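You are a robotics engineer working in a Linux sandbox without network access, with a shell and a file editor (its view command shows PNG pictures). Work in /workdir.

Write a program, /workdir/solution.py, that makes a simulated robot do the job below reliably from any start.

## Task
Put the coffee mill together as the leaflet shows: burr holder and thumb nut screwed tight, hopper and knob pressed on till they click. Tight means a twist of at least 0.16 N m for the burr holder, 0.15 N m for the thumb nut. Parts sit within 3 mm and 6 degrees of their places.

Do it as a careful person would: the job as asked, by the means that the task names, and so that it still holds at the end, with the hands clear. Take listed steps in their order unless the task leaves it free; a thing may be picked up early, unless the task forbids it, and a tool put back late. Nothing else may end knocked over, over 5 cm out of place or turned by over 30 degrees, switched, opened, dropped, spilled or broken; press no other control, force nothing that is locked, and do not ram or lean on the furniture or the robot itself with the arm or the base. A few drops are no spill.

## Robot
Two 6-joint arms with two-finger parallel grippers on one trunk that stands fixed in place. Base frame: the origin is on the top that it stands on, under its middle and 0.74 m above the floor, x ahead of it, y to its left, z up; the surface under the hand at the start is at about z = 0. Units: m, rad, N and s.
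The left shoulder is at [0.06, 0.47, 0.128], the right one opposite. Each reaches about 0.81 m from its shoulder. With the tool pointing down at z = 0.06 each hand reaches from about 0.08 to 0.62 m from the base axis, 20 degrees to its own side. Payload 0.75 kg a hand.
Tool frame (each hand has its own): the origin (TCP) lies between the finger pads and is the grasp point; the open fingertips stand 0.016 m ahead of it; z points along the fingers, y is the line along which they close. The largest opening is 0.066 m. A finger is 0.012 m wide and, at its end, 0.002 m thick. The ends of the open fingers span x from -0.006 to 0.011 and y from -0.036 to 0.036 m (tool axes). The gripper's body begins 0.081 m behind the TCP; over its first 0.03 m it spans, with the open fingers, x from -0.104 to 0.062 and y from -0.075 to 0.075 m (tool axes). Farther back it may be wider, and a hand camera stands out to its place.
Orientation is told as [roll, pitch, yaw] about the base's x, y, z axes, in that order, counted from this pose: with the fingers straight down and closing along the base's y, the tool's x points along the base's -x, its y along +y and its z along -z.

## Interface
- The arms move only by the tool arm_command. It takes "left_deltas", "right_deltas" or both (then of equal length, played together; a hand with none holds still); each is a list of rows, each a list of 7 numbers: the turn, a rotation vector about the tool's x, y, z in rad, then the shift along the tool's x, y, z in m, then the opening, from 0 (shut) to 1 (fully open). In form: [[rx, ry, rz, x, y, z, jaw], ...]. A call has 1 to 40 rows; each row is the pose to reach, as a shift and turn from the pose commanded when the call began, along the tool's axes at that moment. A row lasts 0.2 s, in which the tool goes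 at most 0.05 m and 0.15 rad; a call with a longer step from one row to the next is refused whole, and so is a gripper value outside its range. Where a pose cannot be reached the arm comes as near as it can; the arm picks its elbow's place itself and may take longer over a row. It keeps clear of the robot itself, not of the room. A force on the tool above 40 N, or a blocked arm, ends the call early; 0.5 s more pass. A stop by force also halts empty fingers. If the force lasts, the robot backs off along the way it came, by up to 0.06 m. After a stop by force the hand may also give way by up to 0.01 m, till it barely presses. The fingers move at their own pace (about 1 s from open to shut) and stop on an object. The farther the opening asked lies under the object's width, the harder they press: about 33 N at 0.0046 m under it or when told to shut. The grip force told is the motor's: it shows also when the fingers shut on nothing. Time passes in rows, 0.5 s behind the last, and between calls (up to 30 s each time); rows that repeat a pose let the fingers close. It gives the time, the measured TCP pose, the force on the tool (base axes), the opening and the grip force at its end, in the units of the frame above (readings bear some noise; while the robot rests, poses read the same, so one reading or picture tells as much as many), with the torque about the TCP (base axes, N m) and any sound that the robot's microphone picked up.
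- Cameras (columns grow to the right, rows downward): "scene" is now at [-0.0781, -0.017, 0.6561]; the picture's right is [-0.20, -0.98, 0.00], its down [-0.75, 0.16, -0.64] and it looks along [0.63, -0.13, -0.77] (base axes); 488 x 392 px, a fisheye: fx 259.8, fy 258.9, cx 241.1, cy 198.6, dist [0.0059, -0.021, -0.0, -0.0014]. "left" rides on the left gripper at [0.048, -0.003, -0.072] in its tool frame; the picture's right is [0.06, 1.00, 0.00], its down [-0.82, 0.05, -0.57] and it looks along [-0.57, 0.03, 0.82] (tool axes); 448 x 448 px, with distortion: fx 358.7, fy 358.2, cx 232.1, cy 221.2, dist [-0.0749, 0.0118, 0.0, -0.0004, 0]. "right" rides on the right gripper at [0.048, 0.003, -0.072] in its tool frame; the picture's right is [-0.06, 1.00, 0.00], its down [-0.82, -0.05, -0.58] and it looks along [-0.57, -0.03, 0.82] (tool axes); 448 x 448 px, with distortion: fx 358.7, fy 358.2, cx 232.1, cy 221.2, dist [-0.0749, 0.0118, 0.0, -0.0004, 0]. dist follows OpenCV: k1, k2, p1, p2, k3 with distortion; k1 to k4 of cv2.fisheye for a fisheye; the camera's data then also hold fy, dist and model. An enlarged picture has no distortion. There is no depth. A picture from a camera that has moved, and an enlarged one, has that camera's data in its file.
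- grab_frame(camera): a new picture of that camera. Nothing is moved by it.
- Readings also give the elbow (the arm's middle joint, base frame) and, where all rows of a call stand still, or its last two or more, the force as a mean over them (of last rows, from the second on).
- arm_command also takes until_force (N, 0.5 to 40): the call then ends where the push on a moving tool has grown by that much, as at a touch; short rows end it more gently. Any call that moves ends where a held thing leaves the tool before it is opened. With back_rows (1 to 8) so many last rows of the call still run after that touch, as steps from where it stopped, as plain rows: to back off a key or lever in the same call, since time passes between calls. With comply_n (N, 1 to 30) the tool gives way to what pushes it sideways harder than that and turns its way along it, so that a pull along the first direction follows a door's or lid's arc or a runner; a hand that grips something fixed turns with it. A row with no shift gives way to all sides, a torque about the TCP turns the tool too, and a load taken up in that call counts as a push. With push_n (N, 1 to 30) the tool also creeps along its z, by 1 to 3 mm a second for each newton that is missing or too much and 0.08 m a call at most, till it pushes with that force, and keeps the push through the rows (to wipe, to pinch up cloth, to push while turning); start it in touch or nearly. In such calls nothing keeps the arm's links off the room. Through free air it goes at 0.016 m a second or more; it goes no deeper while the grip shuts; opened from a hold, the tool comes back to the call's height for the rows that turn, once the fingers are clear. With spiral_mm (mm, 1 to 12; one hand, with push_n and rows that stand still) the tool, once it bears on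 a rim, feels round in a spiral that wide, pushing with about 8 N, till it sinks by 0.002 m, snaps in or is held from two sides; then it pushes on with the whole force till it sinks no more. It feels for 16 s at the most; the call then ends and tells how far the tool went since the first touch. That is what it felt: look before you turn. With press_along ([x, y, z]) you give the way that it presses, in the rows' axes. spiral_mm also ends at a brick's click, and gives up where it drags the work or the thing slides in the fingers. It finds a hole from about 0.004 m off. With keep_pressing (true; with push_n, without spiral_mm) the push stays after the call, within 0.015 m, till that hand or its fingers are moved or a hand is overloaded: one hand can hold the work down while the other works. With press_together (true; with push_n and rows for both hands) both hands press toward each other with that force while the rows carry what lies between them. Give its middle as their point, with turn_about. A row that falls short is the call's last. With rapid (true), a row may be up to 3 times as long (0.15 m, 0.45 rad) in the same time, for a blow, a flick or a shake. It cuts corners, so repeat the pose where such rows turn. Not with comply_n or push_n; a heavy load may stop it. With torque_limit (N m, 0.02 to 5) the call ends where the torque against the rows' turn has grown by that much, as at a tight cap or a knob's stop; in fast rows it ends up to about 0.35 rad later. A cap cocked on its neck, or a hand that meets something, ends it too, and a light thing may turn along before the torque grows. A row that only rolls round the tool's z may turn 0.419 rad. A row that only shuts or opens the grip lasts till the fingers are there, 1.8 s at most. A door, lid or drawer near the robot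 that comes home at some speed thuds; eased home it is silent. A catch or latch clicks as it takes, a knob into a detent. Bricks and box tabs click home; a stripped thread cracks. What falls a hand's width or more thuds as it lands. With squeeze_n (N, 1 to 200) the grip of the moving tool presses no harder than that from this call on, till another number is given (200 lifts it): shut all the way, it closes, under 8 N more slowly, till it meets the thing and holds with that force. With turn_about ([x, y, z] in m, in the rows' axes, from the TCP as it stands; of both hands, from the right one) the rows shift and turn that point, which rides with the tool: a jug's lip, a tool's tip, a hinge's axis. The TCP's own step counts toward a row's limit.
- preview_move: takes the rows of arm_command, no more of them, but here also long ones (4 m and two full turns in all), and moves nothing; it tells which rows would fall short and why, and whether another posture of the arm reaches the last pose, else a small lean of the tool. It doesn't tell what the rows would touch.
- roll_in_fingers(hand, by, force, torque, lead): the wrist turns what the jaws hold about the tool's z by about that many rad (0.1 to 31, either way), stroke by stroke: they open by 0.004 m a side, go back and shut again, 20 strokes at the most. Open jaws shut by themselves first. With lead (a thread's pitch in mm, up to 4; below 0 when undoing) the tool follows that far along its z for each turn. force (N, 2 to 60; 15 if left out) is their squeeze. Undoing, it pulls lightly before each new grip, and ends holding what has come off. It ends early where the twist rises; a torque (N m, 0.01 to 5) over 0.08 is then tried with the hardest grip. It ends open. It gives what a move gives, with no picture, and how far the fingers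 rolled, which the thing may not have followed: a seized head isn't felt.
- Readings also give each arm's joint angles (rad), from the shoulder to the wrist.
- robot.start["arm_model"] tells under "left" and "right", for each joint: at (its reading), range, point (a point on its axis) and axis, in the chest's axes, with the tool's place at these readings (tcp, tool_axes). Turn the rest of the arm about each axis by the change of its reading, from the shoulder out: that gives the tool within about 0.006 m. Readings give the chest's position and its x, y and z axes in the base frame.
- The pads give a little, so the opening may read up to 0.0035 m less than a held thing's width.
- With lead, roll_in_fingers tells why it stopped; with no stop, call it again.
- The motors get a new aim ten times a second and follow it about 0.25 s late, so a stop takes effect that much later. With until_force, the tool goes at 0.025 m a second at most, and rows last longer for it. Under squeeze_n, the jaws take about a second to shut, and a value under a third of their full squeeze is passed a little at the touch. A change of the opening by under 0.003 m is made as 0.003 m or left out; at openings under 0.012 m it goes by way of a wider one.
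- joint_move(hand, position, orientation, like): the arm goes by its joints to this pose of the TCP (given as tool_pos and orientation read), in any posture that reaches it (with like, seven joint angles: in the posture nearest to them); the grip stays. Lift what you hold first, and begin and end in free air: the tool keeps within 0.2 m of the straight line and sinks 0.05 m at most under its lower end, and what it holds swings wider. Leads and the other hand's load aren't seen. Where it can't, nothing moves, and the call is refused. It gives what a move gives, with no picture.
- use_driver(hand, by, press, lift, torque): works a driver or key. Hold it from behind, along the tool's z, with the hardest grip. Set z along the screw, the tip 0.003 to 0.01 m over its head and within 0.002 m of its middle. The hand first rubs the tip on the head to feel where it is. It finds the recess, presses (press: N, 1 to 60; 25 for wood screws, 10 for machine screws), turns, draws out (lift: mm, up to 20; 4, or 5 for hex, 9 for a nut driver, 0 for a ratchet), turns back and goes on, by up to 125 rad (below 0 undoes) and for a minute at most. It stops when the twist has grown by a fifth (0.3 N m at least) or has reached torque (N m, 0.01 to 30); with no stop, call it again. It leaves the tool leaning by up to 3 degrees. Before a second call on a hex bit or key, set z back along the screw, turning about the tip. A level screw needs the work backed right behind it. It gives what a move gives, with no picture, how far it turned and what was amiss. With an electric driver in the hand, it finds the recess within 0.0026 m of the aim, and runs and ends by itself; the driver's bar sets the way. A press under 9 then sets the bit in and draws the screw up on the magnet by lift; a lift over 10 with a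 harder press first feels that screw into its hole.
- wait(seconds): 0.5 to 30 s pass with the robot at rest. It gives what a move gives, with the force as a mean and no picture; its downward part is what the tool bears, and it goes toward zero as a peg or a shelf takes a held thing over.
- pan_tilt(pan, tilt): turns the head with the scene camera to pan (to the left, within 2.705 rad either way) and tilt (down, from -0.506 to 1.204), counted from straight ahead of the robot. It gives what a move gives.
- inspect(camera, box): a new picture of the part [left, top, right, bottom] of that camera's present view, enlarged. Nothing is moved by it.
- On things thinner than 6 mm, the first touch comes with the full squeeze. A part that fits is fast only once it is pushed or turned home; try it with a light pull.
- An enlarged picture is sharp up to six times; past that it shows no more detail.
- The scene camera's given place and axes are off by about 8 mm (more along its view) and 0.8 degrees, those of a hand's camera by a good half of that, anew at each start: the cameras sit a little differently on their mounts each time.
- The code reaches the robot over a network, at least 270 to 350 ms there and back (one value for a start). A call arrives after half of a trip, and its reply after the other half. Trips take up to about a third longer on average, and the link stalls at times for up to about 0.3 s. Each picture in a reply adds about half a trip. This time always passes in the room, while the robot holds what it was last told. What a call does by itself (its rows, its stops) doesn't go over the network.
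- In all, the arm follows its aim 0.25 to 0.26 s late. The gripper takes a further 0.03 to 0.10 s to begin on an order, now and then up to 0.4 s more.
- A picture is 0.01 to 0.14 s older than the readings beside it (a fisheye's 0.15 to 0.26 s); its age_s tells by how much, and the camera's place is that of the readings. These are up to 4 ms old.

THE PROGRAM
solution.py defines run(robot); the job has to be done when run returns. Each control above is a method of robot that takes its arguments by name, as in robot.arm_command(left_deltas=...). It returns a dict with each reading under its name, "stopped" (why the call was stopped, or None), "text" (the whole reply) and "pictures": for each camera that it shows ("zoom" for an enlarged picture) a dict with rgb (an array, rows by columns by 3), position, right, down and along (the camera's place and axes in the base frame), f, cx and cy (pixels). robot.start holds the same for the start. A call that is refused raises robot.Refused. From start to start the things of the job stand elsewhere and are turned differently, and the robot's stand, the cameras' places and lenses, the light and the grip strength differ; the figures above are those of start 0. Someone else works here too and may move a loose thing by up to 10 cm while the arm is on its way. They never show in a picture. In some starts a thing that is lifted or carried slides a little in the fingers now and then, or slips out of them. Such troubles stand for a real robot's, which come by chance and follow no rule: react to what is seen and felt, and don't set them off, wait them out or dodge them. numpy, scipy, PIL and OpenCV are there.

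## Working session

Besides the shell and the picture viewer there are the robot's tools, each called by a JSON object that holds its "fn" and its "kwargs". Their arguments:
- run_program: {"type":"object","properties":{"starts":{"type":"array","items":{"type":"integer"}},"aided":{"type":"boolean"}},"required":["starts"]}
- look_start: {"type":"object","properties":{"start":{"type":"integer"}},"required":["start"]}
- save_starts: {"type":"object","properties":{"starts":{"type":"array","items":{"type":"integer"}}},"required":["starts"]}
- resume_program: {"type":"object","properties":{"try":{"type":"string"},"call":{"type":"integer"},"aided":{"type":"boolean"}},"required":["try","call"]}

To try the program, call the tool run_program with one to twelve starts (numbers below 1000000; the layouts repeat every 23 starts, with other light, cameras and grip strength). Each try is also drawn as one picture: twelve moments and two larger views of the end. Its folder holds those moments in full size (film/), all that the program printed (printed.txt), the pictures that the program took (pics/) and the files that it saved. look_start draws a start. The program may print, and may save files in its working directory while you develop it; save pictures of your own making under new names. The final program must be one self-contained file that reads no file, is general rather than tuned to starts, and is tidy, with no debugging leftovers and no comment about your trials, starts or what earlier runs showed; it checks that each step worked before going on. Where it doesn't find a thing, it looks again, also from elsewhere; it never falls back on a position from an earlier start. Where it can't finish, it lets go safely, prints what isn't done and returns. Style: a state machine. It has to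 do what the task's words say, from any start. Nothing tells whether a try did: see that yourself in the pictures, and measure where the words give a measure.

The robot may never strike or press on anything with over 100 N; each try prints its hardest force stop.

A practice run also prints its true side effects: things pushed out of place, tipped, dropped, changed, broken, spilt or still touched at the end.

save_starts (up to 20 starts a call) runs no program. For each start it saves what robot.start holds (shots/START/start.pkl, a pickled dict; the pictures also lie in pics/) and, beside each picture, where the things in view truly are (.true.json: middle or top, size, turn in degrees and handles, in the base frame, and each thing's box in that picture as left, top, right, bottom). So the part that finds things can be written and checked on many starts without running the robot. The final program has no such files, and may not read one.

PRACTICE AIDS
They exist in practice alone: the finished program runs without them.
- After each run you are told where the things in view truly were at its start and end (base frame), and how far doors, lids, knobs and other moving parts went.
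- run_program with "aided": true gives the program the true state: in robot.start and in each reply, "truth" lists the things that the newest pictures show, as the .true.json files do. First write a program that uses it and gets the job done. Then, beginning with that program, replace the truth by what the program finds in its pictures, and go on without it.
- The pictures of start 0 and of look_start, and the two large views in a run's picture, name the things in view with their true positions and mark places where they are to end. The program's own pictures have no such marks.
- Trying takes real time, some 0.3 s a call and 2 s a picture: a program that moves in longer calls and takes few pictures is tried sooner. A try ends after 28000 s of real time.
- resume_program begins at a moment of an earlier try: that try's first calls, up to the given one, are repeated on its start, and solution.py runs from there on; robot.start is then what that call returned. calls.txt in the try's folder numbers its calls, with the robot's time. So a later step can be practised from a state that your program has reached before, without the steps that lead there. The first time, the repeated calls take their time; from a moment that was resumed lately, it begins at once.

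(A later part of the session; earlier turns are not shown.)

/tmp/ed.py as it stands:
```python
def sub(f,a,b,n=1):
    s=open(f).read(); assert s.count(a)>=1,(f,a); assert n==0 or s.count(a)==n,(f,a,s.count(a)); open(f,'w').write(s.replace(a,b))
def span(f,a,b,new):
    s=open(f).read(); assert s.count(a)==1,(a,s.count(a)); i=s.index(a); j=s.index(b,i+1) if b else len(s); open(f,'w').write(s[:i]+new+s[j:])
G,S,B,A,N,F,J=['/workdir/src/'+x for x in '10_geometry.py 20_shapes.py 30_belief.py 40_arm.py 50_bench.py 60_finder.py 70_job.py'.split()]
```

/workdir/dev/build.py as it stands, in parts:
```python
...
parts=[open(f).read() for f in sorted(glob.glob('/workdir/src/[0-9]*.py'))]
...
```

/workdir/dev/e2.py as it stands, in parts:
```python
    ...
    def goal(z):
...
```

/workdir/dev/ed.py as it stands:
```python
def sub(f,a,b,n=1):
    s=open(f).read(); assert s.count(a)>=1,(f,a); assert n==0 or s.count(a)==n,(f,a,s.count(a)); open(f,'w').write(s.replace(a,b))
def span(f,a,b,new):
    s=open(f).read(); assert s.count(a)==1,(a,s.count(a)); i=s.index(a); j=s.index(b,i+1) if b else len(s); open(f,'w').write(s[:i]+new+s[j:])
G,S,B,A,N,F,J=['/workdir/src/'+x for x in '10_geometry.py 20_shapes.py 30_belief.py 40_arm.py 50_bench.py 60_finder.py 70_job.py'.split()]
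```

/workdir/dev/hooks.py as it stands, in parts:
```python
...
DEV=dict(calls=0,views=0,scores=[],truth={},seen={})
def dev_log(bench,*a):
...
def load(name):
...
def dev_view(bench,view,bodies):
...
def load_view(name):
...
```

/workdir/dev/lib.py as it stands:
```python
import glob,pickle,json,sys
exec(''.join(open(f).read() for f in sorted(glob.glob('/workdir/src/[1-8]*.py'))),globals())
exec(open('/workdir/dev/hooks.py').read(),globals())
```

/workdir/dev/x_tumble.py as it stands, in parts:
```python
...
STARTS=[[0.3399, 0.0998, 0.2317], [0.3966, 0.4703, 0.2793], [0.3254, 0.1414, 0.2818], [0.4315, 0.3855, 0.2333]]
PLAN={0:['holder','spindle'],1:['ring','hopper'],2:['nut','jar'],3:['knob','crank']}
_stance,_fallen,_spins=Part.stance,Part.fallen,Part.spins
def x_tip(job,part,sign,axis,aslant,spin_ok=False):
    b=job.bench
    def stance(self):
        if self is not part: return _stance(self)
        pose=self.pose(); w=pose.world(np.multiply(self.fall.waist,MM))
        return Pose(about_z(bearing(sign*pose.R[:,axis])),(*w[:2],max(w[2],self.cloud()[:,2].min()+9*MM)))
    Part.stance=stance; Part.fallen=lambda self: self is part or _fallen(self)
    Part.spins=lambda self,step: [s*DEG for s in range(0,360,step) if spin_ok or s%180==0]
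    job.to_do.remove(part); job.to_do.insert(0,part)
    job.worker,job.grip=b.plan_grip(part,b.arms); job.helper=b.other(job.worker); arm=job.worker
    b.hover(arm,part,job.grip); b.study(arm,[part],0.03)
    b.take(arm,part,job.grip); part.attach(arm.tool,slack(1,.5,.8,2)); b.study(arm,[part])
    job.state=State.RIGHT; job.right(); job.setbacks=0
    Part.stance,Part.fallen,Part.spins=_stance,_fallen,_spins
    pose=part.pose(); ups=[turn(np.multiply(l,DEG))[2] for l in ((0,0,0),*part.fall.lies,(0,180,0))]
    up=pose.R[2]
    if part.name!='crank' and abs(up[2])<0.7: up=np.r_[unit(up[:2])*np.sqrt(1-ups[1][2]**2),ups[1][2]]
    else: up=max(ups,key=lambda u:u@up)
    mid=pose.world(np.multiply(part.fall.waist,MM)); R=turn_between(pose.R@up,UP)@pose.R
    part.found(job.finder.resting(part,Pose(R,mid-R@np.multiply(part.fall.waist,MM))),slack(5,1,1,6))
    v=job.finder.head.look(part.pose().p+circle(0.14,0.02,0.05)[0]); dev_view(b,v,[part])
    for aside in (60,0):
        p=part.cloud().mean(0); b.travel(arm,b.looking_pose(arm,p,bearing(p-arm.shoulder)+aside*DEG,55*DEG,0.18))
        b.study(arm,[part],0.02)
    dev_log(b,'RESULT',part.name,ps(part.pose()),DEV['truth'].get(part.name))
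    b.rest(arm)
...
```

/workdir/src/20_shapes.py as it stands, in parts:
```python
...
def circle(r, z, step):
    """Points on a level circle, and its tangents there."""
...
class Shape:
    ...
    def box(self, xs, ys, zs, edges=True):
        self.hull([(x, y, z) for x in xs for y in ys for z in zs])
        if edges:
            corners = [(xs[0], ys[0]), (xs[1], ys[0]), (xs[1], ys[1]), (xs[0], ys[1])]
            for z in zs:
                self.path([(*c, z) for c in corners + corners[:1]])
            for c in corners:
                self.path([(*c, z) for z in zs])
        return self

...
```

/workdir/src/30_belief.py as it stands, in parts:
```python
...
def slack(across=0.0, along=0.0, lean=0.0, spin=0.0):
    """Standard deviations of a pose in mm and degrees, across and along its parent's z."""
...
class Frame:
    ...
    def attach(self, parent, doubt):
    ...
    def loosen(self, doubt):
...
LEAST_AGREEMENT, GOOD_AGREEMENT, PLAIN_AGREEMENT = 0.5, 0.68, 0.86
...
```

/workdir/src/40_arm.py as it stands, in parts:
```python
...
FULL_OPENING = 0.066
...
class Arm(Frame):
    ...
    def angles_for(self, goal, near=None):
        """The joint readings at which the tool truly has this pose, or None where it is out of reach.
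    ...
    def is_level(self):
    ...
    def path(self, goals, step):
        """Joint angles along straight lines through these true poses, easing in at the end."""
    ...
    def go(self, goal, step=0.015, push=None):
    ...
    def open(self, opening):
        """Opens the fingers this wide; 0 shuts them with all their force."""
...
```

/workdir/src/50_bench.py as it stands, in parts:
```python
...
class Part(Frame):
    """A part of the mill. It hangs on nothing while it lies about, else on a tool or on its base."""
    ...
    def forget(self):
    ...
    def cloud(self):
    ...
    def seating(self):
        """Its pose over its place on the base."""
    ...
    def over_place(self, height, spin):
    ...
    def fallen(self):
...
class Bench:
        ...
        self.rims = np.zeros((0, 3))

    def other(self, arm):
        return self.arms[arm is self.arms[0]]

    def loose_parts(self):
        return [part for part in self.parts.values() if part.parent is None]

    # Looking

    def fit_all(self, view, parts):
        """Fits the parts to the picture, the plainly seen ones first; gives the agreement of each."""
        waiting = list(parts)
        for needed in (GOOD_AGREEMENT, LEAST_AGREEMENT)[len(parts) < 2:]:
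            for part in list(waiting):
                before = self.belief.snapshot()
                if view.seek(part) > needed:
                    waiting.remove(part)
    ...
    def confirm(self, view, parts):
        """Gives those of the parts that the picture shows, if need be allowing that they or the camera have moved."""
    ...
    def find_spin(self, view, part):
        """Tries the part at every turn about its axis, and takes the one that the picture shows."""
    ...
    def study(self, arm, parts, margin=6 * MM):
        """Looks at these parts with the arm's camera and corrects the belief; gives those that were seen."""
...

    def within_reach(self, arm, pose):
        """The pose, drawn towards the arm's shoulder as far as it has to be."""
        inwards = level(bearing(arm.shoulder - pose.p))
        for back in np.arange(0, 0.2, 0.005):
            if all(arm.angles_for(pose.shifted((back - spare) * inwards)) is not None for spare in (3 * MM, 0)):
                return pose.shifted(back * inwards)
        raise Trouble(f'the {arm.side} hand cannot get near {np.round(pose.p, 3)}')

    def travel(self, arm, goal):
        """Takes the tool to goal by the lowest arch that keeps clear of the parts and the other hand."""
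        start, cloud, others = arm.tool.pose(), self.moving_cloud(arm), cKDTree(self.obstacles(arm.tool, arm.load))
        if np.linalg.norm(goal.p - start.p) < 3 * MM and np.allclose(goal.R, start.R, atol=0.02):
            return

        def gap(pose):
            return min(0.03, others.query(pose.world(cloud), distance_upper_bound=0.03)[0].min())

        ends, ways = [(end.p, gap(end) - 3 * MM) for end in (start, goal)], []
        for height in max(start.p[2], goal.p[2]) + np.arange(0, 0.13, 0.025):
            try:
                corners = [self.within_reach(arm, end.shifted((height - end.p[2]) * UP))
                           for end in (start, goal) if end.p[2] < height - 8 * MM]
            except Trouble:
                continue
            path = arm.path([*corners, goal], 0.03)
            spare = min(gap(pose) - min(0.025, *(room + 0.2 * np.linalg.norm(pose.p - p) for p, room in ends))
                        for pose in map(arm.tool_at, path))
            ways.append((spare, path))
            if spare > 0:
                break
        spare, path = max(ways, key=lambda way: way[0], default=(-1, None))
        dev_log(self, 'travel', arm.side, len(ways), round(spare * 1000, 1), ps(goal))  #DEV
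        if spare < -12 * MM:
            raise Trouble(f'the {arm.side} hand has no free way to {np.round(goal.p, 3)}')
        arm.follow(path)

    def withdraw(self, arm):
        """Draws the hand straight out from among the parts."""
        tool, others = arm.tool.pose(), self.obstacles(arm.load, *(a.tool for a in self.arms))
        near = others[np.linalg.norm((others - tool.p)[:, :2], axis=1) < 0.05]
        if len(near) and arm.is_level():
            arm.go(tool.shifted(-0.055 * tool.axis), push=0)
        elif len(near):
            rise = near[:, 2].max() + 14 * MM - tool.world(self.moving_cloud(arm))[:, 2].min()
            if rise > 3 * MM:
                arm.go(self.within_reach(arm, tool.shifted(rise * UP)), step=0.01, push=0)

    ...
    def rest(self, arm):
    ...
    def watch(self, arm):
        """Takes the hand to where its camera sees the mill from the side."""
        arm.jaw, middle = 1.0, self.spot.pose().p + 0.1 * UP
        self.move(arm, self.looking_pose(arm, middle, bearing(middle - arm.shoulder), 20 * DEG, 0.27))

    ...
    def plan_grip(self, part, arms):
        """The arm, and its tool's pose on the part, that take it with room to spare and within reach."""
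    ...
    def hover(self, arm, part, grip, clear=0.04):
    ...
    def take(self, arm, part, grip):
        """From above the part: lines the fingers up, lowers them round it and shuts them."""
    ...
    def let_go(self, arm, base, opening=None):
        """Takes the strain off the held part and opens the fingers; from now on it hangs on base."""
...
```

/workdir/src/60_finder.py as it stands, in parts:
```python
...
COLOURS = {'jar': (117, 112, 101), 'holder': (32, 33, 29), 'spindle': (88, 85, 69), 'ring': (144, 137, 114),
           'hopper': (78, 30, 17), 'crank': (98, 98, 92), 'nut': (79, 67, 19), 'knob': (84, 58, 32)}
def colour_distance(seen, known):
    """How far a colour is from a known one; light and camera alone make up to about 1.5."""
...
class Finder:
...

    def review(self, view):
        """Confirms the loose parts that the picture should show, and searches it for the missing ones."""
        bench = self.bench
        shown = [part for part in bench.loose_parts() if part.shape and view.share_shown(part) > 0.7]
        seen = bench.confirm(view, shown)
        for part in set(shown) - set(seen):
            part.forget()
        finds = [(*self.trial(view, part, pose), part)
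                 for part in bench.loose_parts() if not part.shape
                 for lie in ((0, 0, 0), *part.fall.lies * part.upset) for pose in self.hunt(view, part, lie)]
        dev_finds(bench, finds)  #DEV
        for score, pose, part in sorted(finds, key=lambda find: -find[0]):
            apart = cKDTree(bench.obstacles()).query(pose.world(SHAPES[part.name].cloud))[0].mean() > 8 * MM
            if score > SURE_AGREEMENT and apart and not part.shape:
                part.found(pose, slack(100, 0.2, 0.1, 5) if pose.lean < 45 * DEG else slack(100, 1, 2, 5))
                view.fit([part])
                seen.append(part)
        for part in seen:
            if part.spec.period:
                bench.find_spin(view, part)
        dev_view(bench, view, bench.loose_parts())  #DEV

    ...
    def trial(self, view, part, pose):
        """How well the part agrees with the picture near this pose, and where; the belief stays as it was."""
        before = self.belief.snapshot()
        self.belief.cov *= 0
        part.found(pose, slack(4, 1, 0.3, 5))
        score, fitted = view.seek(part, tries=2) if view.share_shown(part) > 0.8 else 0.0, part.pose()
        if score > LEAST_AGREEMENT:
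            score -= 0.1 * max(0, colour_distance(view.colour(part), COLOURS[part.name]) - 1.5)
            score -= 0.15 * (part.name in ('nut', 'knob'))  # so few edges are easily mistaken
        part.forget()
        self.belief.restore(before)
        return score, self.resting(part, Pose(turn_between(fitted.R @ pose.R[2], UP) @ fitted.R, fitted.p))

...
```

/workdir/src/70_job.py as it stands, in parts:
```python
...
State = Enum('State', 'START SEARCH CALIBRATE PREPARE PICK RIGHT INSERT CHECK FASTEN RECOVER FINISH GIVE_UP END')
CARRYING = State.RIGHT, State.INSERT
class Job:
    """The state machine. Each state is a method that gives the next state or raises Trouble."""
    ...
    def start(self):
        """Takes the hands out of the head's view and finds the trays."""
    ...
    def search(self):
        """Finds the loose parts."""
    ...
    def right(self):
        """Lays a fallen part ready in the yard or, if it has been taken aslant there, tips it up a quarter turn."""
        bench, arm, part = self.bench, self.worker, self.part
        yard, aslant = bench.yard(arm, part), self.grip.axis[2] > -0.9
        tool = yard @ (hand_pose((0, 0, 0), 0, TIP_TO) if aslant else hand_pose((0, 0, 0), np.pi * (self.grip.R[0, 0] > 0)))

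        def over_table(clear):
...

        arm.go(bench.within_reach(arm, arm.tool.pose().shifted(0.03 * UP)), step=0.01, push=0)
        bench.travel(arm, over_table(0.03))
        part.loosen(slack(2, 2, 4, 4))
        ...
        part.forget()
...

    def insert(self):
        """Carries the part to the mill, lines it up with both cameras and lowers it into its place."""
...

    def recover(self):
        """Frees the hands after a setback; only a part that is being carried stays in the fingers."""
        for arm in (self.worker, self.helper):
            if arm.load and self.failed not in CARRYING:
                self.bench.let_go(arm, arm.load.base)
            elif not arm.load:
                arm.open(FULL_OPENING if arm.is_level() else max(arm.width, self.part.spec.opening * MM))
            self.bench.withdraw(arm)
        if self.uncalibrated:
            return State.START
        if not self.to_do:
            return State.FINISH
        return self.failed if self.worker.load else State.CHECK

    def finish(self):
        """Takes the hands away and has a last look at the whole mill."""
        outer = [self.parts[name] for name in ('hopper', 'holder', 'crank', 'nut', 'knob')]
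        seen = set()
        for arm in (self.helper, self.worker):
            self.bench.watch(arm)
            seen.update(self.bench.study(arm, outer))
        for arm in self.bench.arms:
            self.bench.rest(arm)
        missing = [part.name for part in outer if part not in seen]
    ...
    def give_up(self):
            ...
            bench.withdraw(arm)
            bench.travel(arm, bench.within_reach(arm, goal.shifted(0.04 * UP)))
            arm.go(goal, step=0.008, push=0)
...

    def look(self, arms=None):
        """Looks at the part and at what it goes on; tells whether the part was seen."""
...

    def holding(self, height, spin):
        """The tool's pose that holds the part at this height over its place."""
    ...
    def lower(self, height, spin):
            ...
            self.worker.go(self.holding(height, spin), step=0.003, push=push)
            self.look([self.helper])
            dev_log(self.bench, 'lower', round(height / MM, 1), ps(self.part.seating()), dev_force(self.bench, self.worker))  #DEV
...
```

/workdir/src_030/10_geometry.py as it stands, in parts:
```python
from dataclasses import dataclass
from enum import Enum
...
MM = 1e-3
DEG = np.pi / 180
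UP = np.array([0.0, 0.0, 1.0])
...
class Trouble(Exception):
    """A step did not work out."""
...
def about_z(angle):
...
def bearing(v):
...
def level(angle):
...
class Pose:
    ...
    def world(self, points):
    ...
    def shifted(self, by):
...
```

```bash
cd /workdir; for s in 0 1 2 3; do echo == $s; sed -n '/STATE PREPARE/,$p' runs/034_start$s/log.txt | grep -E "TROUB|RESULT|set down|width|stopped|travel.* -[0-9.]+ \[" | sed -e "s/{'name'.*'centre'/c/" -e "s/'size'.*'yaw'/yaw/" -e "s/, 'foot.*//" | cut -c1-170; done
```

```text
== 0
[ 30   91.4] XTROUBLE the holder is not under the left hand
[ 43  121.7] width spindle 0.0095 32.6
[ 50  140.3] set down [102.5, -169.3, -0.4] lean [0.6, 0.3] yaw -178.8 F [0.2, -2.6, -0.9] T [0.14, 0.0, -0.04]
[ 55  156.2] TROUBLE the spindle had fallen over
[ 60  168.2] RESULT spindle [101.9, -169.8, -0.0] lean [0.0, -0.1] yaw -179.7 c: [0.108, -0.169, 0.041], yaw: -90.0, 'tilt': 0
[ 71  196.6] width spindle 0.0095 32.8
[ 77  216.4] set down [68.2, -188.1, 11.8] lean [49.6, 28.7] yaw 119.0 F [-0.1, 0.3, 0.8] T [-0.09, 0.12, 0.02]
[ 82  233.0] TROUBLE the spindle had fallen over
[ 87  245.2] RESULT spindle [71.8, -189.3, 13.4] lean [48.6, 29.3] yaw 94.9 c: [0.112, -0.167, 0.008], yaw: -58.0, 'tilt': 98
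== 1
[ 38  102.8] width ring 0.0475 30.2
[ 44  116.9] set down [101.2, 231.5, 0.5] lean [0.4, -0.2] yaw -29.8 F [-1.1, 2.3, 3.2] T [-0.03, -0.06, 0.04]
[ 48  128.1] TROUBLE the ring had fallen over
[ 53  141.6] RESULT ring [100.3, 232.0, 0.3] lean [-0.3, -0.1] yaw -30.3 c: [0.133, 0.173, 0.011], yaw: 142.0, 'tilt': 0
[ 58  160.5] XTROUBLE the ring is not under the left hand
[ 68  188.4] width hopper 0.0578 29.6
[ 74  207.8] set down [98.2, -226.9, -0.9] lean [0.2, -0.1] yaw -15.1 F [0.2, -0.7, 0.0] T [0.14, -0.04, 0.02]
[ 78  222.6] TROUBLE the hopper had fallen over
[ 83  235.2] RESULT hopper [98.1, -226.5, -0.3] lean [-0.3, 0.5] yaw -15.2 c: [0.095, -0.226, 0.025], yaw: 89.0, 'tilt': 0
[ 84  240.6] travel right 0 -1000 [95.4, -216.8, 104.2] lean [9.0, -34.1] yaw -75.3
[ 84  240.6] XTROUBLE the right hand has no free way to [ 0.1  -0.22  0.1 ]
== 2
[ 36  101.3] width nut 0.0228 27.8
[ 42  116.2] set down [100.7, 232.1, -0.6] lean [0.3, 1.2] yaw 75.1 F [-1.5, 0.4, 2.3] T [0.08, 0.01, 0.02]
[ 46  127.5] TROUBLE the nut had fallen over
[ 51  140.3] RESULT nut [102.1, 231.4, -0.2] lean [0.3, -0.1] yaw 73.9 c: [0.1, 0.23, 0.009], yaw: -173.0, 'tilt': 0
[ 62  165.6] width nut 0.0228 28.3
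[ 69  184.8] set down [91.1, 215.2, 10.9] lean [28.2, 49.7] yaw 62.4 F [-1.7, 1.3, -0.8] T [0.0, -0.04, -0.03]
[ 74  201.4] TROUBLE the nut had fallen over
[ 79  214.6] RESULT nut [95.7, 215.9, 11.8] lean [28.3, 49.8] yaw 97.6 c: [0.052, 0.138, 0.012], yaw: -50.0, 'tilt': 90
[ 84  230.7] XTROUBLE the nut is not under the left hand
[ 94  257.1] width jar 0.0574 28.2
[100  271.3] set down [98.7, -171.9, -0.0] lean [-0.1, -0.4] yaw 0.1 F [0.1, 0.7, 1.1] T [-0.09, -0.01, -0.04]
[104  283.1] TROUBLE the jar had fallen over
[109  295.6] RESULT jar [97.5, -171.3, -0.3] lean [0.0, -0.2] yaw -0.0 c: [0.102, -0.173, 0.036], yaw: 68.0, 'tilt': 0
[117  316.7] width jar 0.057 27.8
[124  337.1] set down [118.6, -136.4, 31.0] lean [-28.9, -49.5] yaw -30.6 F [1.6, -2.4, 2.6] T [-0.01, 0.1, 0.08]
[129  355.0] TROUBLE the jar had fallen over
[134  368.2] RESULT jar [117.9, -137.3, 29.7] lean [-28.1, -49.9] yaw -29.6 c: [0.104, -0.169, 0.03], yaw: -34.0, 'tilt': 91
[142  390.3] width jar 0.0574 27.7
[149  411.1] set down [103.0, -162.8, 72.4] lean [1.1, 1.3] yaw -44.1 F [-1.4, 1.5, 1.6] T [0.02, 0.05, -0.04]
[154  429.3] TROUBLE the jar had fallen over
[159  441.4] RESULT jar [101.4, -160.2, 71.5] lean [0.1, 0.0] yaw -43.7 c: [0.106, -0.164, 0.064], yaw: -106.0, 'tilt': 179
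== 3
[ 34   95.0] width knob 0.0265 33.1
[ 40  108.1] set down [100.2, 232.5, -1.2] lean [-0.2, -0.4] yaw -60.2 F [-0.4, -0.1, -0.5] T [0.12, 0.01, 0.03]
[ 44  119.5] TROUBLE the knob had fallen over
[ 49  132.5] RESULT knob [100.8, 231.6, -0.4] lean [0.3, -0.7] yaw -58.1 c: [0.103, 0.235, 0.017], yaw: 25.0, 'tilt': 0
[ 61  160.9] width knob 0.0265 33.1
[ 67  178.1] set down [113.4, 255.5, 13.1] lean [-28.2, -49.8] yaw -29.3 F [-0.6, 3.3, 2.6] T [-0.01, 0.02, -0.02]
[ 70  184.3] travel left 0 -1000 [320.0, 300.0, 250.0] lean [0.0, 0.0] yaw 145.6
[ 70  184.3] XTROUBLE the left hand has no free way to [0.32 0.3  0.25]
[ 71  186.2] travel left 0 -1000 [320.0, 300.0, 250.0] lean [0.0, 0.0] yaw 145.6
```

```bash
cd /workdir; sed -n '/set down/,/XTROUB/p' runs/034_start1/log.txt | head -12 | cut -c1-150; sed -n '/set down \[91/,/XTROUB/p' runs/034_start2/log.txt | cut -c1-150;  cat > dev/t_tr.py <<'E'
exec(open('/workdir/dev/lib.py').read())
for f in sorted(glob.glob(f'runs/{sys.argv[1]}/views/*.pkl')):
    b,v=load_view(f); t=v.truth.get(sys.argv[2])
    if t: print(f.split('/')[-1][:18],b.link.reply['t'],t['centre'],t['yaw'],t['tilt'])
E
python3 dev/t_tr.py 034_start1 ring | tail -7;  python3 dev/t_tr.py 034_start2 nut | tail -16 | head -8; cat dev/show.py
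```

```text
[ 44  116.9] set down [101.2, 231.5, 0.5] lean [0.4, -0.2] yaw -29.8 F [-1.1, 2.3, 3.2] T [-0.03, -0.06, 0.04]
[ 47  122.2] travel left 1 5.0 [320.0, 300.0, 250.0] lean [0.0, 0.0] yaw 145.6
[ 48  128.1] TROUBLE the ring had fallen over
[ 49  128.1]     v022_s 
[ 49  128.1] travel left 1 5.0 [49.2, 251.7, 88.3] lean [0.0, -0.0] yaw 159.9
[ 51  135.8]     v023_l ring:0.98
[ 51  135.8] travel left 1 5.0 [92.3, 287.4, 88.6] lean [0.0, -0.0] yaw 99.7
[ 53  141.6]     v024_l ring:0.00/312 | ring:0.00 gain 0.00
[ 53  141.6] RESULT ring [100.3, 232.0, 0.3] lean [-0.3, -0.1] yaw -30.3 {'name': 'ring burr', 'centre': [0.133, 0.173, 0.011], 'size': [0.049, 0.039,
[ 53  141.6] travel left 1 5.0 [320.0, 300.0, 250.0] lean [0.0, 0.0] yaw 145.6
[ 54  147.3] travel left 1 5.0 [105.2, 240.4, 76.6] lean [-17.8, -30.5] yaw -120.3
[ 56  156.8]     v025_l ring:0.00/257 | ring:0.00 gain 0.00
[ 69  184.8] set down [91.1, 215.2, 10.9] lean [28.2, 49.7] yaw 62.4 F [-1.7, 1.3, -0.8] T [0.0, -0.04, -0.03]
[ 72  191.4] travel left 1 5.0 [320.0, 300.0, 250.0] lean [0.0, 0.0] yaw 145.6
[ 74  201.4] TROUBLE the nut had fallen over
[ 75  201.4]     v026_s 
[ 75  201.4] travel left 1 5.0 [43.9, 240.7, 83.8] lean [-0.1, 0.0] yaw 158.4
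[ 77  209.1]     v027_l nut:0.88
[ 77  209.1] travel left 1 5.0 [88.4, 277.9, 83.7] lean [-0.0, 0.1] yaw 99.4
[ 79  214.6]     v028_l nut:0.00/144 | nut:0.00 gain 0.00
[ 79  214.6] RESULT nut [95.7, 215.9, 11.8] lean [28.3, 49.8] yaw 97.6 {'name': 'thumb nut', 'centre': [0.052, 0.138, 0.012], 'size': [0.024, 0.024, 0
[ 79  214.6] travel left 1 5.0 [320.0, 300.0, 250.0] lean [0.0, 0.0] yaw 145.6
[ 80  220.3] travel left 1 5.0 [94.3, 213.6, 77.9] lean [17.4, 30.7] yaw 60.4
[ 82  227.6]     v029_l nut:0.00/143 | nut:0.00 gain 0.00
[ 84  230.7]     v030_l nut:0.00/137 | nut:0.00 gain 0.00
[ 84  230.7] XTROUBLE the nut is not under the left hand
v028_r_hopper.pkl 182.7 [0.133, 0.173, 0.011] 142.0 0
v029_r_hopper.pkl 186.2 [0.133, 0.173, 0.011] 142.0 0
v030_r_hopper.pkl 188.4 [0.133, 0.173, 0.011] 142.0 0
v031_r_hopper.pkl 201.4 [0.133, 0.173, 0.011] 142.0 0
v032_s_hopper.pkl 222.6 [0.133, 0.173, 0.011] 142.0 0
v033_r_hopper.pkl 229.3 [0.133, 0.173, 0.011] 142.0 0
v034_r_hopper.pkl 235.2 [0.133, 0.173, 0.011] 142.0 0
v039_r_jar.pkl 307.6 [0.052, 0.138, 0.012] -50.0 90
v040_r_jar.pkl 310.3 [0.052, 0.138, 0.012] -50.0 90
v041_r_jar.pkl 314.2 [0.052, 0.138, 0.012] -50.0 90
v042_r_jar.pkl 316.7 [0.052, 0.138, 0.012] -50.0 90
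v043_r_jar.pkl 330.5 [0.052, 0.138, 0.012] -50.0 90
v044_s_jar.pkl 355.0 [0.052, 0.138, 0.012] -50.0 90
v045_r_jar.pkl 362.1 [0.052, 0.138, 0.012] -50.0 90
v046_r_jar.pkl 368.2 [0.052, 0.138, 0.012] -50.0 90
"""show.py size cols run:view[r] ...   (r = raw)"""
exec(open('/workdir/dev/lib.py').read())
from PIL import ImageDraw
size,cols=int(sys.argv[1]),int(sys.argv[2]); ims=[]
for a in sys.argv[3:]:
    d,a=a.split(':'); d=glob.glob(f'/workdir/runs/{d}')[0] if glob.glob(f'/workdir/runs/{d}') else glob.glob(f'/workdir/runs/{d}*')[0]
    n=int(''.join(c for c in a if c.isdigit())); f=glob.glob(f'{d}/views/v{n:03d}_*.pkl')[0]
    b,v=load_view(f); names=[k for k in os.path.basename(f)[:-4].split('_')[2].split('-') if k]
    bodies=[] if 'r' in a else [v.camera.parent if k=='hand' else b.parts[k] for k in names]
    if 'h' in a: bodies+=[x.tool for x in b.arms]
    v.rgb=(255*(v.rgb/255.)**0.7).astype(np.uint8)
    im=draw(v,bodies,size/v.rgb.shape[1])
    if v.pose().R[2,1]>0.8: im=im.rotate(180)
    ImageDraw.Draw(im).text((2,2),os.path.basename(d)+' '+os.path.basename(f)[:-4],fill=(255,255,0)); ims.append(im)
out=Image.new('RGB',(size*cols,size*((len(ims)+cols-1)//cols)))
for i,im in enumerate(ims): out.paste(im,(i%cols*size,i//cols*size))
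out.save('/tmp/m.png')
```

```bash
cd /workdir; ls runs/034_start0/views | tail -4;  python3 dev/show.py 400 4 034_start0:30r 034_start0:31 034_start2:27r 034_start2:27 034_start2:45r 034_start2:46 034_start2:53r 034_start2:54; ls runs/034_start2/views | tail -4
```

```text
v027_r_spindle.pkl
v028_s_spindle.pkl
v029_r_spindle.pkl
v030_r_spindle.pkl
v051_r_jar.pkl
v052_s_jar.pkl
v053_r_jar.pkl
v054_r_jar.pklTraceback (most recent call last):
  File "/workdir/dev/show.py", line 7, in <module>
    n=int(''.join(c for c in a if c.isdigit())); f=glob.glob(f'{d}/views/v{n:03d}_*.pkl')[0]
                                                   ~~~~~~~~~~~~~~~~~~~~~~~~~~~~~~~~~~~~~~^^^
IndexError: list index out of range
```

View /tmp/m.png

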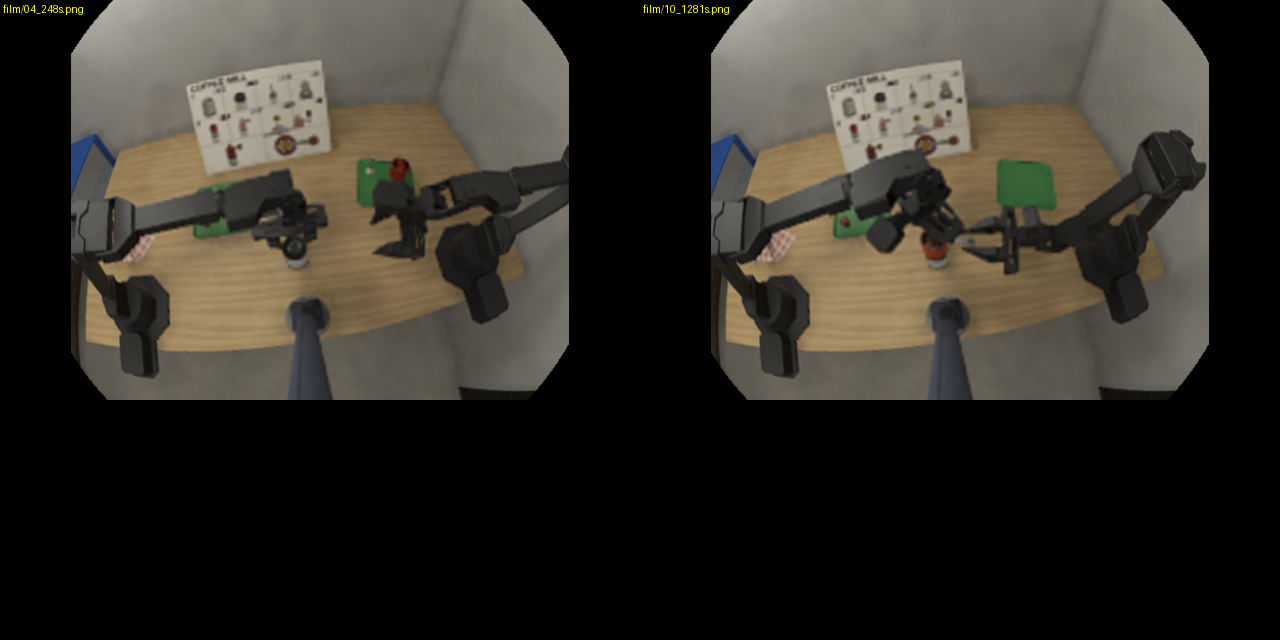

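```bash
cd /workdir; python3 dev/show.py 360 4 034_start0:29r 034_start0:30 034_start2:27r 034_start2:27 034_start2:45r 034_start2:46 034_start2:53r 034_start2:54
```

```text
(no output)
```

View /tmp/m.png

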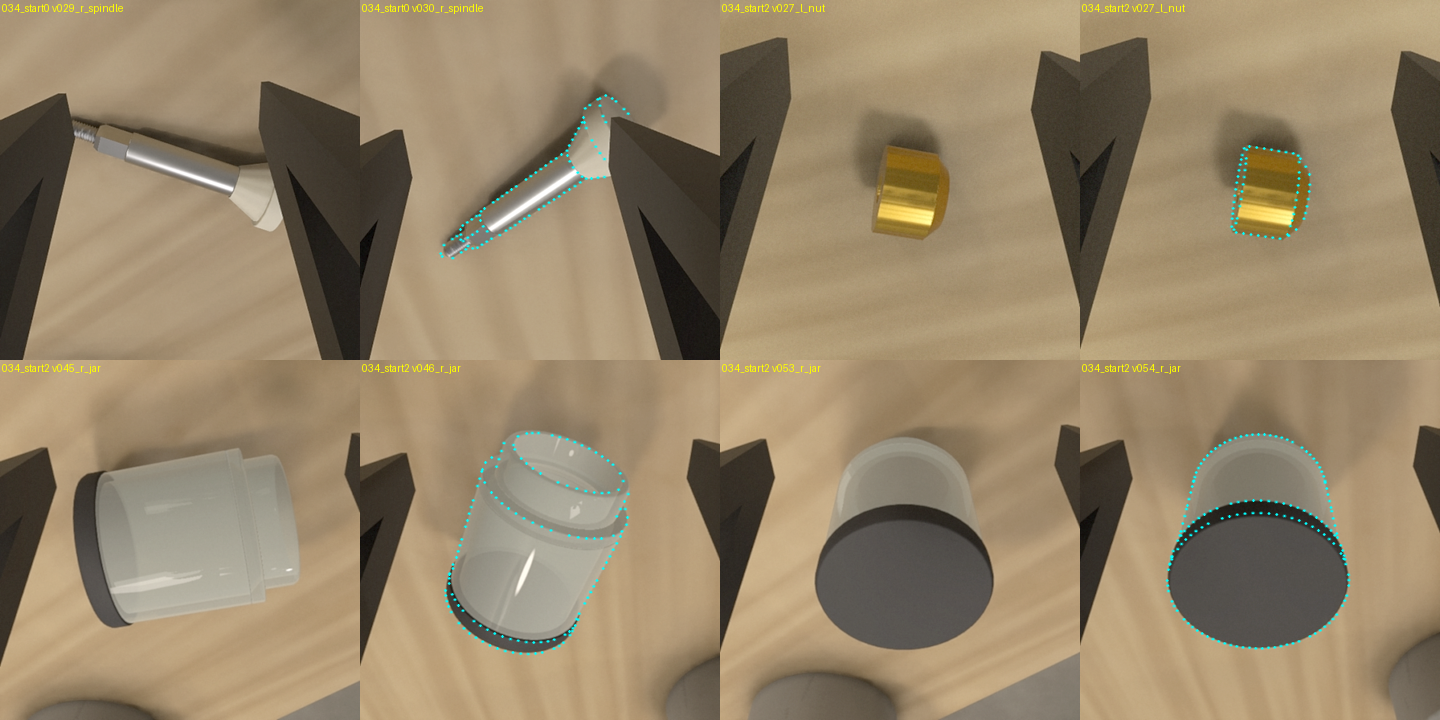

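```bash
cd /workdir; python3 - <<'E'
exec(open('dev/ed.py').read())
span(N,"    def within_reach(self, arm, pose):","    def travel(self",'''    def within_reach(self, arm, pose):
        """The pose, drawn towards the arm's shoulder as far as it has to be."""
        inwards = level(bearing(arm.shoulder - pose.p))
        for back in np.arange(0, 0.2, 0.005):
            if all(arm.angles_for(pose.shifted((back - spare) * inwards)) is not None for spare in (3 * MM, 0)):
                return pose.shifted(back * inwards)
        raise Trouble(f'the {arm.side} hand cannot get near {np.round(pose.p, 3)}')

    def raised(self, arm, pose, rise):
        """The pose, raised by this much or as far as the arm can."""
        for height in np.arange(rise, 0, -0.02):
            with suppress(Trouble):
                return self.within_reach(arm, pose.shifted(height * UP))
        return pose

''')
span(N,"            try:\n                corners =","            path = arm.path([*corners","""            corners = [self.raised(arm, end, height - end.p[2]) for end in (start, goal) if end.p[2] < height - 8 * MM]
""")
sub(N,"max(ways, key=lambda way: way[0], default=(-1, None))","max(ways, key=lambda way: way[0])")
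sub(N,"arm.go(self.within_reach(arm, tool.shifted(rise * UP)), step=0.01, push=0)","arm.go(self.raised(arm, tool, rise), step=0.01, push=0)")
sub(J,"arm.go(bench.within_reach(arm, arm.tool.pose().shifted(0.03 * UP)), step=0.01, push=0)","arm.go(bench.raised(arm, arm.tool.pose(), 0.03), step=0.01, push=0)")
sub(J,"bench.travel(arm, bench.within_reach(arm, goal.shifted(0.04 * UP)))","bench.travel(arm, bench.raised(arm, goal, 0.04))")
sub(G,"from dataclasses","from contextlib import suppress\nfrom dataclasses")
sub(N,"""        arm.jaw, middle = 1.0, self.spot.pose().p + 0.1 * UP
""","""        arm.jaw, middle = 1.0, (self.mill() or [self.spot])[0].pose().p + 0.1 * UP
""")
sub(N,"""    # Looking
""","""    def mill(self):
        return [part for part in self.parts.values() if part.fitted]

    # Looking
""")
span(J,"    def recover(self):","    def finish(self):",'''    def recover(self):
        """Frees the hands after a setback and looks for the mill; only a part being carried stays in the fingers."""
        bench = self.bench
        for arm in (self.worker, self.helper):
            if arm.load and self.failed not in CARRYING:
                bench.let_go(arm, arm.load.base)
            elif not arm.load:
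                arm.open(FULL_OPENING if arm.is_level() or not self.to_do else max(arm.width, self.part.spec.opening * MM))
            bench.withdraw(arm)
        if self.uncalibrated:
            return State.START
        bench.watch(self.helper)
        if bench.mill() and not bench.study(self.helper, bench.mill()):
            self.finder.find_mill(self.helper)
        if self.worker.load:
            return self.failed
        if self.failed is State.INSERT and not self.part.shape and np.linalg.norm(self.part.seating().p[:2]) < 0.02:
            # It has slipped out right over its place, and may have fallen into it.
            self.part.found(self.part.over_place(self.part.spec.rest * MM, self.part.seating().yaw), slack())
            self.part.attach(self.part.base, slack(2, 5, 4, 10))
        return State.CHECK if self.to_do else State.FINISH

''')
span(J,"    def look(self, arms=None):","    def holding(",'''    def look(self):
        """Looks at the part and at what it goes on with both hands' cameras; tells whether the part was seen."""
        marks = self.marks()
        seen = {part for arm in (self.helper, self.worker) for part in self.bench.study(arm, marks + [self.part])}
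        if marks and seen.isdisjoint(marks):
            raise Trouble('the mill is not in its place')
        return self.part in seen

    def marks(self):
        return [self.parts[name] for name in self.part.spec.marks]

''')
sub(J,"self.look([self.helper])","self.bench.study(self.helper, self.marks() + [self.part])")
sub(F,"""    def review(self, view):""",'''    def find_mill(self, arm):
        """Finds the mill again after it has been moved: roughly with the head's camera, then with this hand's."""
        bench, mill = self.bench, self.bench.mill()
        for hand in bench.arms:
            bench.rest(hand)
        mill[0].loosen(slack(50))
        view = self.head.look(mill[0].pose().p + circle(0.18, 0.05, 0.05)[0])
        found = bench.confirm(view, sorted(mill, key=lambda part: -part.width * part.height))
        dev_view(bench, view, mill)  #DEV
        mill[0].loosen(slack(3))
        bench.watch(arm)
        if not found or not bench.study(arm, mill, 0.02):
            raise Trouble('the mill is nowhere to be seen')
        for part in mill:
            if part.spec.period:
                bench.find_spin(arm.camera.look(part.cloud(), 6 * MM), part)

    def review(self, view):''')
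sub(F,"""        if score > LEAST_AGREEMENT:
            score -= 0.1 * max(0, colour_distance(view.colour(part), COLOURS[part.name]) - 1.5)
""","""        if score > LEAST_AGREEMENT:
            colour = COLOURS['holder' if part.name == 'jar' and pose.lean > 135 * DEG else part.name]  # its foot is dark
            score -= 0.1 * max(0, colour_distance(view.colour(part), colour) - 1.5)
""")
s=open('dev/x_tumble.py').read()
s=s[:s.index('def x_tip')]+'''def tr(job,part):
    t=DEV['truth'].get(part.name); c=part.cloud(); 
    dev_log(job.bench,'RESULT',part.name,part.shape is not None,np.round((c.min(0)+c.max(0))*500),f'lean {np.degrees(part.pose().lean):.0f} truth',np.round(np.multiply(t['centre'],1000)),t['tilt'])
def x_find(job,part):
    b=job.bench; job.state=State.SEARCH; job.search(); tr(job,part)
def x_round(job,part):
    b=job.bench
    job.to_do.remove(part); job.to_do.insert(0,part)
    if part.shape is None: x_find(job,part)
    up=part.pose().R[2]
    if up[2]<-0.7 or part.name=='spindle' and up[2]<0.7: return True
    sign,axis=((1,0) if part.name=='crank' else (1,1)) if up[2]>0.7 else (-1,2)
    spin_ok=up[2]>0.7 and part.name!='crank'
    def stance(self):
        if self is not part: return _stance(self)
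        pose=self.pose(); w=pose.world(np.multiply(self.fall.waist,MM))
        return Pose(about_z(bearing(sign*pose.R[:,axis])),(*w[:2],max(w[2],self.cloud()[:,2].min()+9*MM)))
    Part.stance=stance; Part.fallen=lambda self: self is part or _fallen(self)
    Part.spins=lambda self,step: [s*DEG for s in range(0,360,step) if spin_ok or s%180==0]
    job.worker,job.grip=b.plan_grip(part,b.arms); job.helper=b.other(job.worker); arm=job.worker
    b.hover(arm,part,job.grip); b.study(arm,[part],0.03)
    b.take(arm,part,job.grip); part.attach(arm.tool,slack(1,.5,.8,2)); b.study(arm,[part])
    job.state=State.RIGHT; job.right(); job.setbacks=0; part.upset=True
def run(robot):
    DEV['robot']=robot; job=Job(robot)
    def until(f,state):
        DEV['stop']=f; job.state=state
        try: job.run()
        except StopIteration: pass
    until(lambda j: j.state is State.PREPARE,State.START)
    k=int(np.argmin([np.linalg.norm(np.subtract(robot.start['left_tool_pos'],p)) for p in STARTS]))
    for name in PLAN[k]:
        part=job.parts[name]
        for _ in range(5):
            try:
                if x_round(job,part): break
            except Trouble as t:
                dev_log(job.bench,'XTROUBLE',t)
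                for a in job.bench.arms:
                    if a.load: job.bench.let_go(a,None)
                    a.open(0.066); job.bench.withdraw(a); job.bench.rest(a)
                part.forget()
            finally: Part.stance,Part.fallen,Part.spins=_stance,_fallen,_spins
        dev_log(job.bench,'XREAL',name)
        def stop(j):
            if j.state in (State.PREPARE,State.RIGHT): tr(j,part)
            return j.state is State.PREPARE and part.shape and not part.fallen() or j.state is State.INSERT
        until(stop,State.PREPARE); job.setbacks=0
        for a in job.bench.arms: job.bench.rest(a)
'''
s=s.replace("PLAN={0:['holder','spindle'],1:['ring','hopper'],2:['nut','jar'],3:['knob','crank']}","PLAN={0:['holder','spindle'],1:['ring','hopper'],2:['nut','jar'],3:['knob','crank']}")
open('dev/x_tumble.py','w').write(s)
E
python3 dev/build.py dev/x_tumble.py
```

```text
2033 lines
```

{"fn": "run_program", "kwargs": {"starts": [0,1,2,3], "aided": true}}

```text
start 0: the program ran to its end; ended at 1428 s after 351 calls; force stops 0; side effects: none; picture: runs/035_start0/film.png
truly, at the start (base frame, m): coffee mill jar middle [0.342, -0.188, 0.036], turned 24.0 degrees; mill spindle middle [0.369, -0.361, 0.045], turned 81.0 degrees; ring burr middle [0.379, 0.129, 0.015], turned 122.0 degrees; mill crank middle [0.275, -0.397, 0.017], turned -95.0 degrees; burr holder middle [0.296, 0.041, 0.019], turned 92.0 degrees; mill hopper middle [0.352, -0.449, 0.029], turned 81.0 degrees; thumb nut middle [0.386, 0.042, 0.013], turned 92.0 degrees; crank knob middle [0.289, 0.131, 0.021], turned 92.0 degrees; dish tray middle [0.336, 0.085, 0.006], turned -88.0 degrees; leaflet middle [0.59, -0.186, 0.133], turned -80.0 degrees; dish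 tray middle [0.317, -0.403, 0.006], turned -99.0 degrees; checked tea towel middle [0.309, 0.495, 0.021], its own corners [[0.298, 0.499, 0.001], [0.382, 0.561, 0.001], [0.266, 0.584, 0.001], [0.289, 0.328, 0.001]], 29% lying open
truly, at the end (base frame, m): 
right: the holder had fallen over
right: the holder had fallen over
pick: not in its place any more: holder
pick: not in its place any more: holder
pick: not in its place any more: holder
pick: not in its place any more: holder
pick: not in its place any more: holder
pick: not in its place any more: holder
pick: not in its place any more: holder
pick: not in its place any more: holder
pick: not in its place any more: holder
pick: not in its place any more: holder
pick: not in its place any more: holder
pick: not in its place any more: holder
pick: not in its place any more: holder
Not done: holder, jar, spindle, ring, hopper, crank, nut, knob
right: the spindle had fallen over
right: the spindle had fallen over
right: the spindle had fallen over
right: the spindle had fallen over

start 1: the program ran to its end; ended at 998 s after 306 calls; force stops 0; side effects: none; picture: runs/035_start1/film.png
truly, at the start (base frame, m): coffee mill jar middle [0.334, -0.287, 0.036], turned 151.0 degrees; mill spindle middle [0.359, -0.43, 0.045], turned 104.0 degrees; ring burr middle [0.382, 0.025, 0.015], turned 110.0 degrees; mill crank middle [0.287, -0.5, 0.017], turned -72.0 degrees; burr holder middle [0.282, -0.043, 0.019], turned 80.0 degrees; mill hopper middle [0.378, -0.518, 0.029], turned 104.0 degrees; thumb nut middle [0.371, -0.061, 0.013], turned 80.0 degrees; crank knob middle [0.294, 0.046, 0.021], turned 80.0 degrees; checked tea towel middle [0.309, 0.395, 0.021], its own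 corners [[0.298, 0.399, 0.001], [0.382, 0.461, 0.001], [0.266, 0.484, 0.001], [0.289, 0.228, 0.001]], 29% lying open; dish tray middle [0.327, -0.489, 0.006], turned -76.0 degrees; leaflet middle [0.579, -0.344, 0.133], turned -92.0 degrees; dish tray middle [0.331, -0.008, 0.006], turned -100.0 degrees
truly, at the end (base frame, m): coffee mill jar middle [0.334, -0.287, 0.036], turned 151.0 degrees; mill spindle middle [0.359, -0.43, 0.045], turned 104.0 degrees; ring burr middle [0.111, 0.235, 0.02], turned 145.0 degrees; mill crank middle [0.287, -0.5, 0.017], turned -72.0 degrees; burr holder middle [0.282, -0.043, 0.019], turned 80.0 degrees; mill hopper middle [0.092, -0.234, 0.025], turned 169.0 degrees; thumb nut middle [0.371, -0.061, 0.013], turned 80.0 degrees; crank knob middle [0.294, 0.046, 0.021], turned 80.0 degrees; checked tea towel middle [0.309, 0.395, 0.021], its own corners [[0.298, 0.399, 0.001], [0.382, 0.461, 0.001], [0.266, 0.484, 0.001], [0.289, 0.228, 0.001]], 29% lying open; leaflet middle [0.579, -0.344, 0.133], turned -92.0 degrees; dish tray middle [0.327, -0.489, 0.006], turned -76.0 degrees; dish tray middle [0.331, -0.009, 0.006], turned -100.0 degrees
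right: the ring had fallen over
right: the ring had fallen over
pick: the right arm did not get there: it fell short
pick: the right arm did not get there: it fell short
pick: joint_move was refused: it found no way there; nothing moved
pick: not in its place any more: ring
pick: not in its place any more: ring
pick: not in its place any more: ring
pick: not in its place any more: ring
pick: the right arm did not get there: it fell short
pick: the right arm did not get there: it fell short
pick: the right arm did not get there: it fell short
pick: the right arm did not get there: it fell short
pick: the right arm did not get there: it fell short
pick: the right arm did not get there: it fell short
Not done: ring, jar, holder, spindle, hopper, crank, nut, knob
right: the hopper had fallen over
right: the hopper had fallen over
right: the hopper had fallen over
right: the hopper had fallen over
right: the hopper had fallen over

start 2: the program crashed; ended at 273 s after 98 calls; force stops 0; side effects: none; picture: runs/035_start2/film.png
truly, at the start (base frame, m): coffee mill jar middle [0.295, -0.132, 0.036], turned 67.0 degrees; mill spindle middle [0.403, -0.272, 0.045], turned 73.0 degrees; ring burr middle [0.372, 0.181, 0.015], turned 142.0 degrees; mill crank middle [0.305, -0.294, 0.017], turned -103.0 degrees; burr holder middle [0.323, 0.071, 0.019], turned 112.0 degrees; mill hopper middle [0.373, -0.357, 0.029], turned 73.0 degrees; thumb nut middle [0.407, 0.102, 0.013], turned 112.0 degrees; crank knob middle [0.286, 0.153, 0.021], turned 112.0 degrees; dish tray middle [0.346, 0.125, 0.006], turned -68.0 degrees; dish tray middle [0.345, -0.306, 0.006], turned -107.0 degrees; leaflet middle [0.592, -0.2, 0.133], turned -86.0 degrees
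truly, at the end (base frame, m): coffee mill jar middle [0.294, -0.129, 0.036], turned 64.0 degrees; mill spindle middle [0.345, -0.281, 0.045], turned 43.0 degrees; ring burr middle [0.372, 0.181, 0.015], turned 142.0 degrees; mill crank middle [0.299, -0.217, 0.017], turned 112.0 degrees; burr holder middle [0.323, 0.071, 0.019], turned 112.0 degrees; mill hopper middle [0.278, -0.34, 0.029], turned 43.0 degrees; thumb nut middle [0.101, 0.222, 0.012], turned 151.0 degrees; dish tray middle [0.346, 0.125, 0.006], turned -68.0 degrees; leaflet middle [0.592, -0.2, 0.133], turned -86.0 degrees; dish tray middle [0.278, -0.282, 0.006], turned -137.0 degrees
right: the nut had fallen over
right: the nut had fallen over
prepare: the crank is not under the right hand
Traceback (most recent call last):
  File "solution.py", line 2032, in run
    until(stop,State.PREPARE); job.setbacks=0
    ~~~~~^^^^^^^^^^^^^^^^^^^^
  File "solution.py", line 2012, in until
    try: job.run()
         ~~~~~~~^^
  File "solution.py", line 1460, in run
    self.state = getattr(self, self.state.name.lower())()
                 ~~~~~~~~~~~~~~~~~~~~~~~~~~~~~~~~~~~~~~^^
  File "solution.py", line 1646, in recover
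    if bench.mill() and not bench.study(self.helper, bench.mill()):
                            ~~~~~~~~~~~^^^^^^^^^^^^^^^^^^^^^^^^^^^
  File "solution.py", line 1066, in study
    seen = self.confirm(view, parts)
  File "solution.py", line 1024, in confirm
    parts = [part for part in parts if len(view.edges(part)[0]) > 45 or view.share_shown(part) > 0.7]
                                           ~~~~~~~~~~^^^^^^
  File "solution.py", line 415, in edges
    points, tangents = body.shape.outline(eye, spacing * np.linalg.norm(eye) / self.focal[0])
                       ^^^^^^^^^^^^^^^^^^
AttributeError: 'NoneType' object has no attribute 'outline'

start 3: the program crashed; ended at 371 s after 128 calls; force stops 0; side effects: mill jar is still touched; picture: runs/035_start3/film.png
truly, at the start (base frame, m): coffee mill jar middle [0.296, -0.022, 0.036], turned 143.0 degrees; mill spindle middle [0.377, -0.165, 0.045], turned 84.0 degrees; ring burr middle [0.376, 0.209, 0.015], turned 117.0 degrees; mill crank middle [0.286, -0.207, 0.017], turned -92.0 degrees; burr holder middle [0.285, 0.129, 0.019], turned 87.0 degrees; mill hopper middle [0.366, -0.254, 0.029], turned 84.0 degrees; thumb nut middle [0.375, 0.122, 0.013], turned 87.0 degrees; crank knob middle [0.286, 0.219, 0.021], turned 87.0 degrees; dish tray middle [0.328, -0.211, 0.006], turned -96.0 degrees; checked tea towel middle [0.309, 0.595, 0.021], its own corners [[0.298, 0.599, 0.001], [0.382, 0.661, 0.001], [0.266, 0.684, 0.001], [0.289, 0.428, 0.001]], 29% lying open; leaflet middle [0.559, 0.021, 0.133], turned -96.0 degrees; dish tray middle [0.329, 0.169, 0.006], turned -93.0 degrees
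truly, at the end (base frame, m): coffee mill jar middle [0.294, -0.021, 0.038], turned 144.0 degrees; ring burr middle [0.376, 0.209, 0.015], turned 117.0 degrees; burr holder middle [0.285, 0.129, 0.019], turned 87.0 degrees; thumb nut middle [0.374, 0.122, 0.013], turned 179.0 degrees; crank knob middle [0.104, 0.237, 0.017], turned -84.0 degrees; dish tray middle [0.328, -0.211, 0.006], turned -96.0 degrees; dish tray middle [0.329, 0.169, 0.006], turned -93.0 degrees; leaflet middle [0.559, 0.021, 0.133], turned -96.0 degrees
right: the knob had fallen over
right: the knob had fallen over
right: the knob had fallen over
prepare: the nut is not under the left hand
Traceback (most recent call last):
  File "solution.py", line 2032, in run
    until(stop,State.PREPARE); job.setbacks=0
    ~~~~~^^^^^^^^^^^^^^^^^^^^
  File "solution.py", line 2012, in until
    try: job.run()
         ~~~~~~~^^
  File "solution.py", line 1460, in run
    self.state = getattr(self, self.state.name.lower())()
                 ~~~~~~~~~~~~~~~~~~~~~~~~~~~~~~~~~~~~~~^^
  File "solution.py", line 1646, in recover
    if bench.mill() and not bench.study(self.helper, bench.mill()):
                            ~~~~~~~~~~~^^^^^^^^^^^^^^^^^^^^^^^^^^^
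  File "solution.py", line 1066, in study
    seen = self.confirm(view, parts)
  File "solution.py", line 1024, in confirm
    parts = [part for part in parts if len(view.edges(part)[0]) > 45 or view.share_shown(part) > 0.7]
                                           ~~~~~~~~~~^^^^^^
  File "solution.py", line 415, in edges
    points, tangents = body.shape.outline(eye, spacing * np.linalg.norm(eye) / self.focal[0])
                       ^^^^^^^^^^^^^^^^^^
AttributeError: 'NoneType' object has no attribute 'outline'
```

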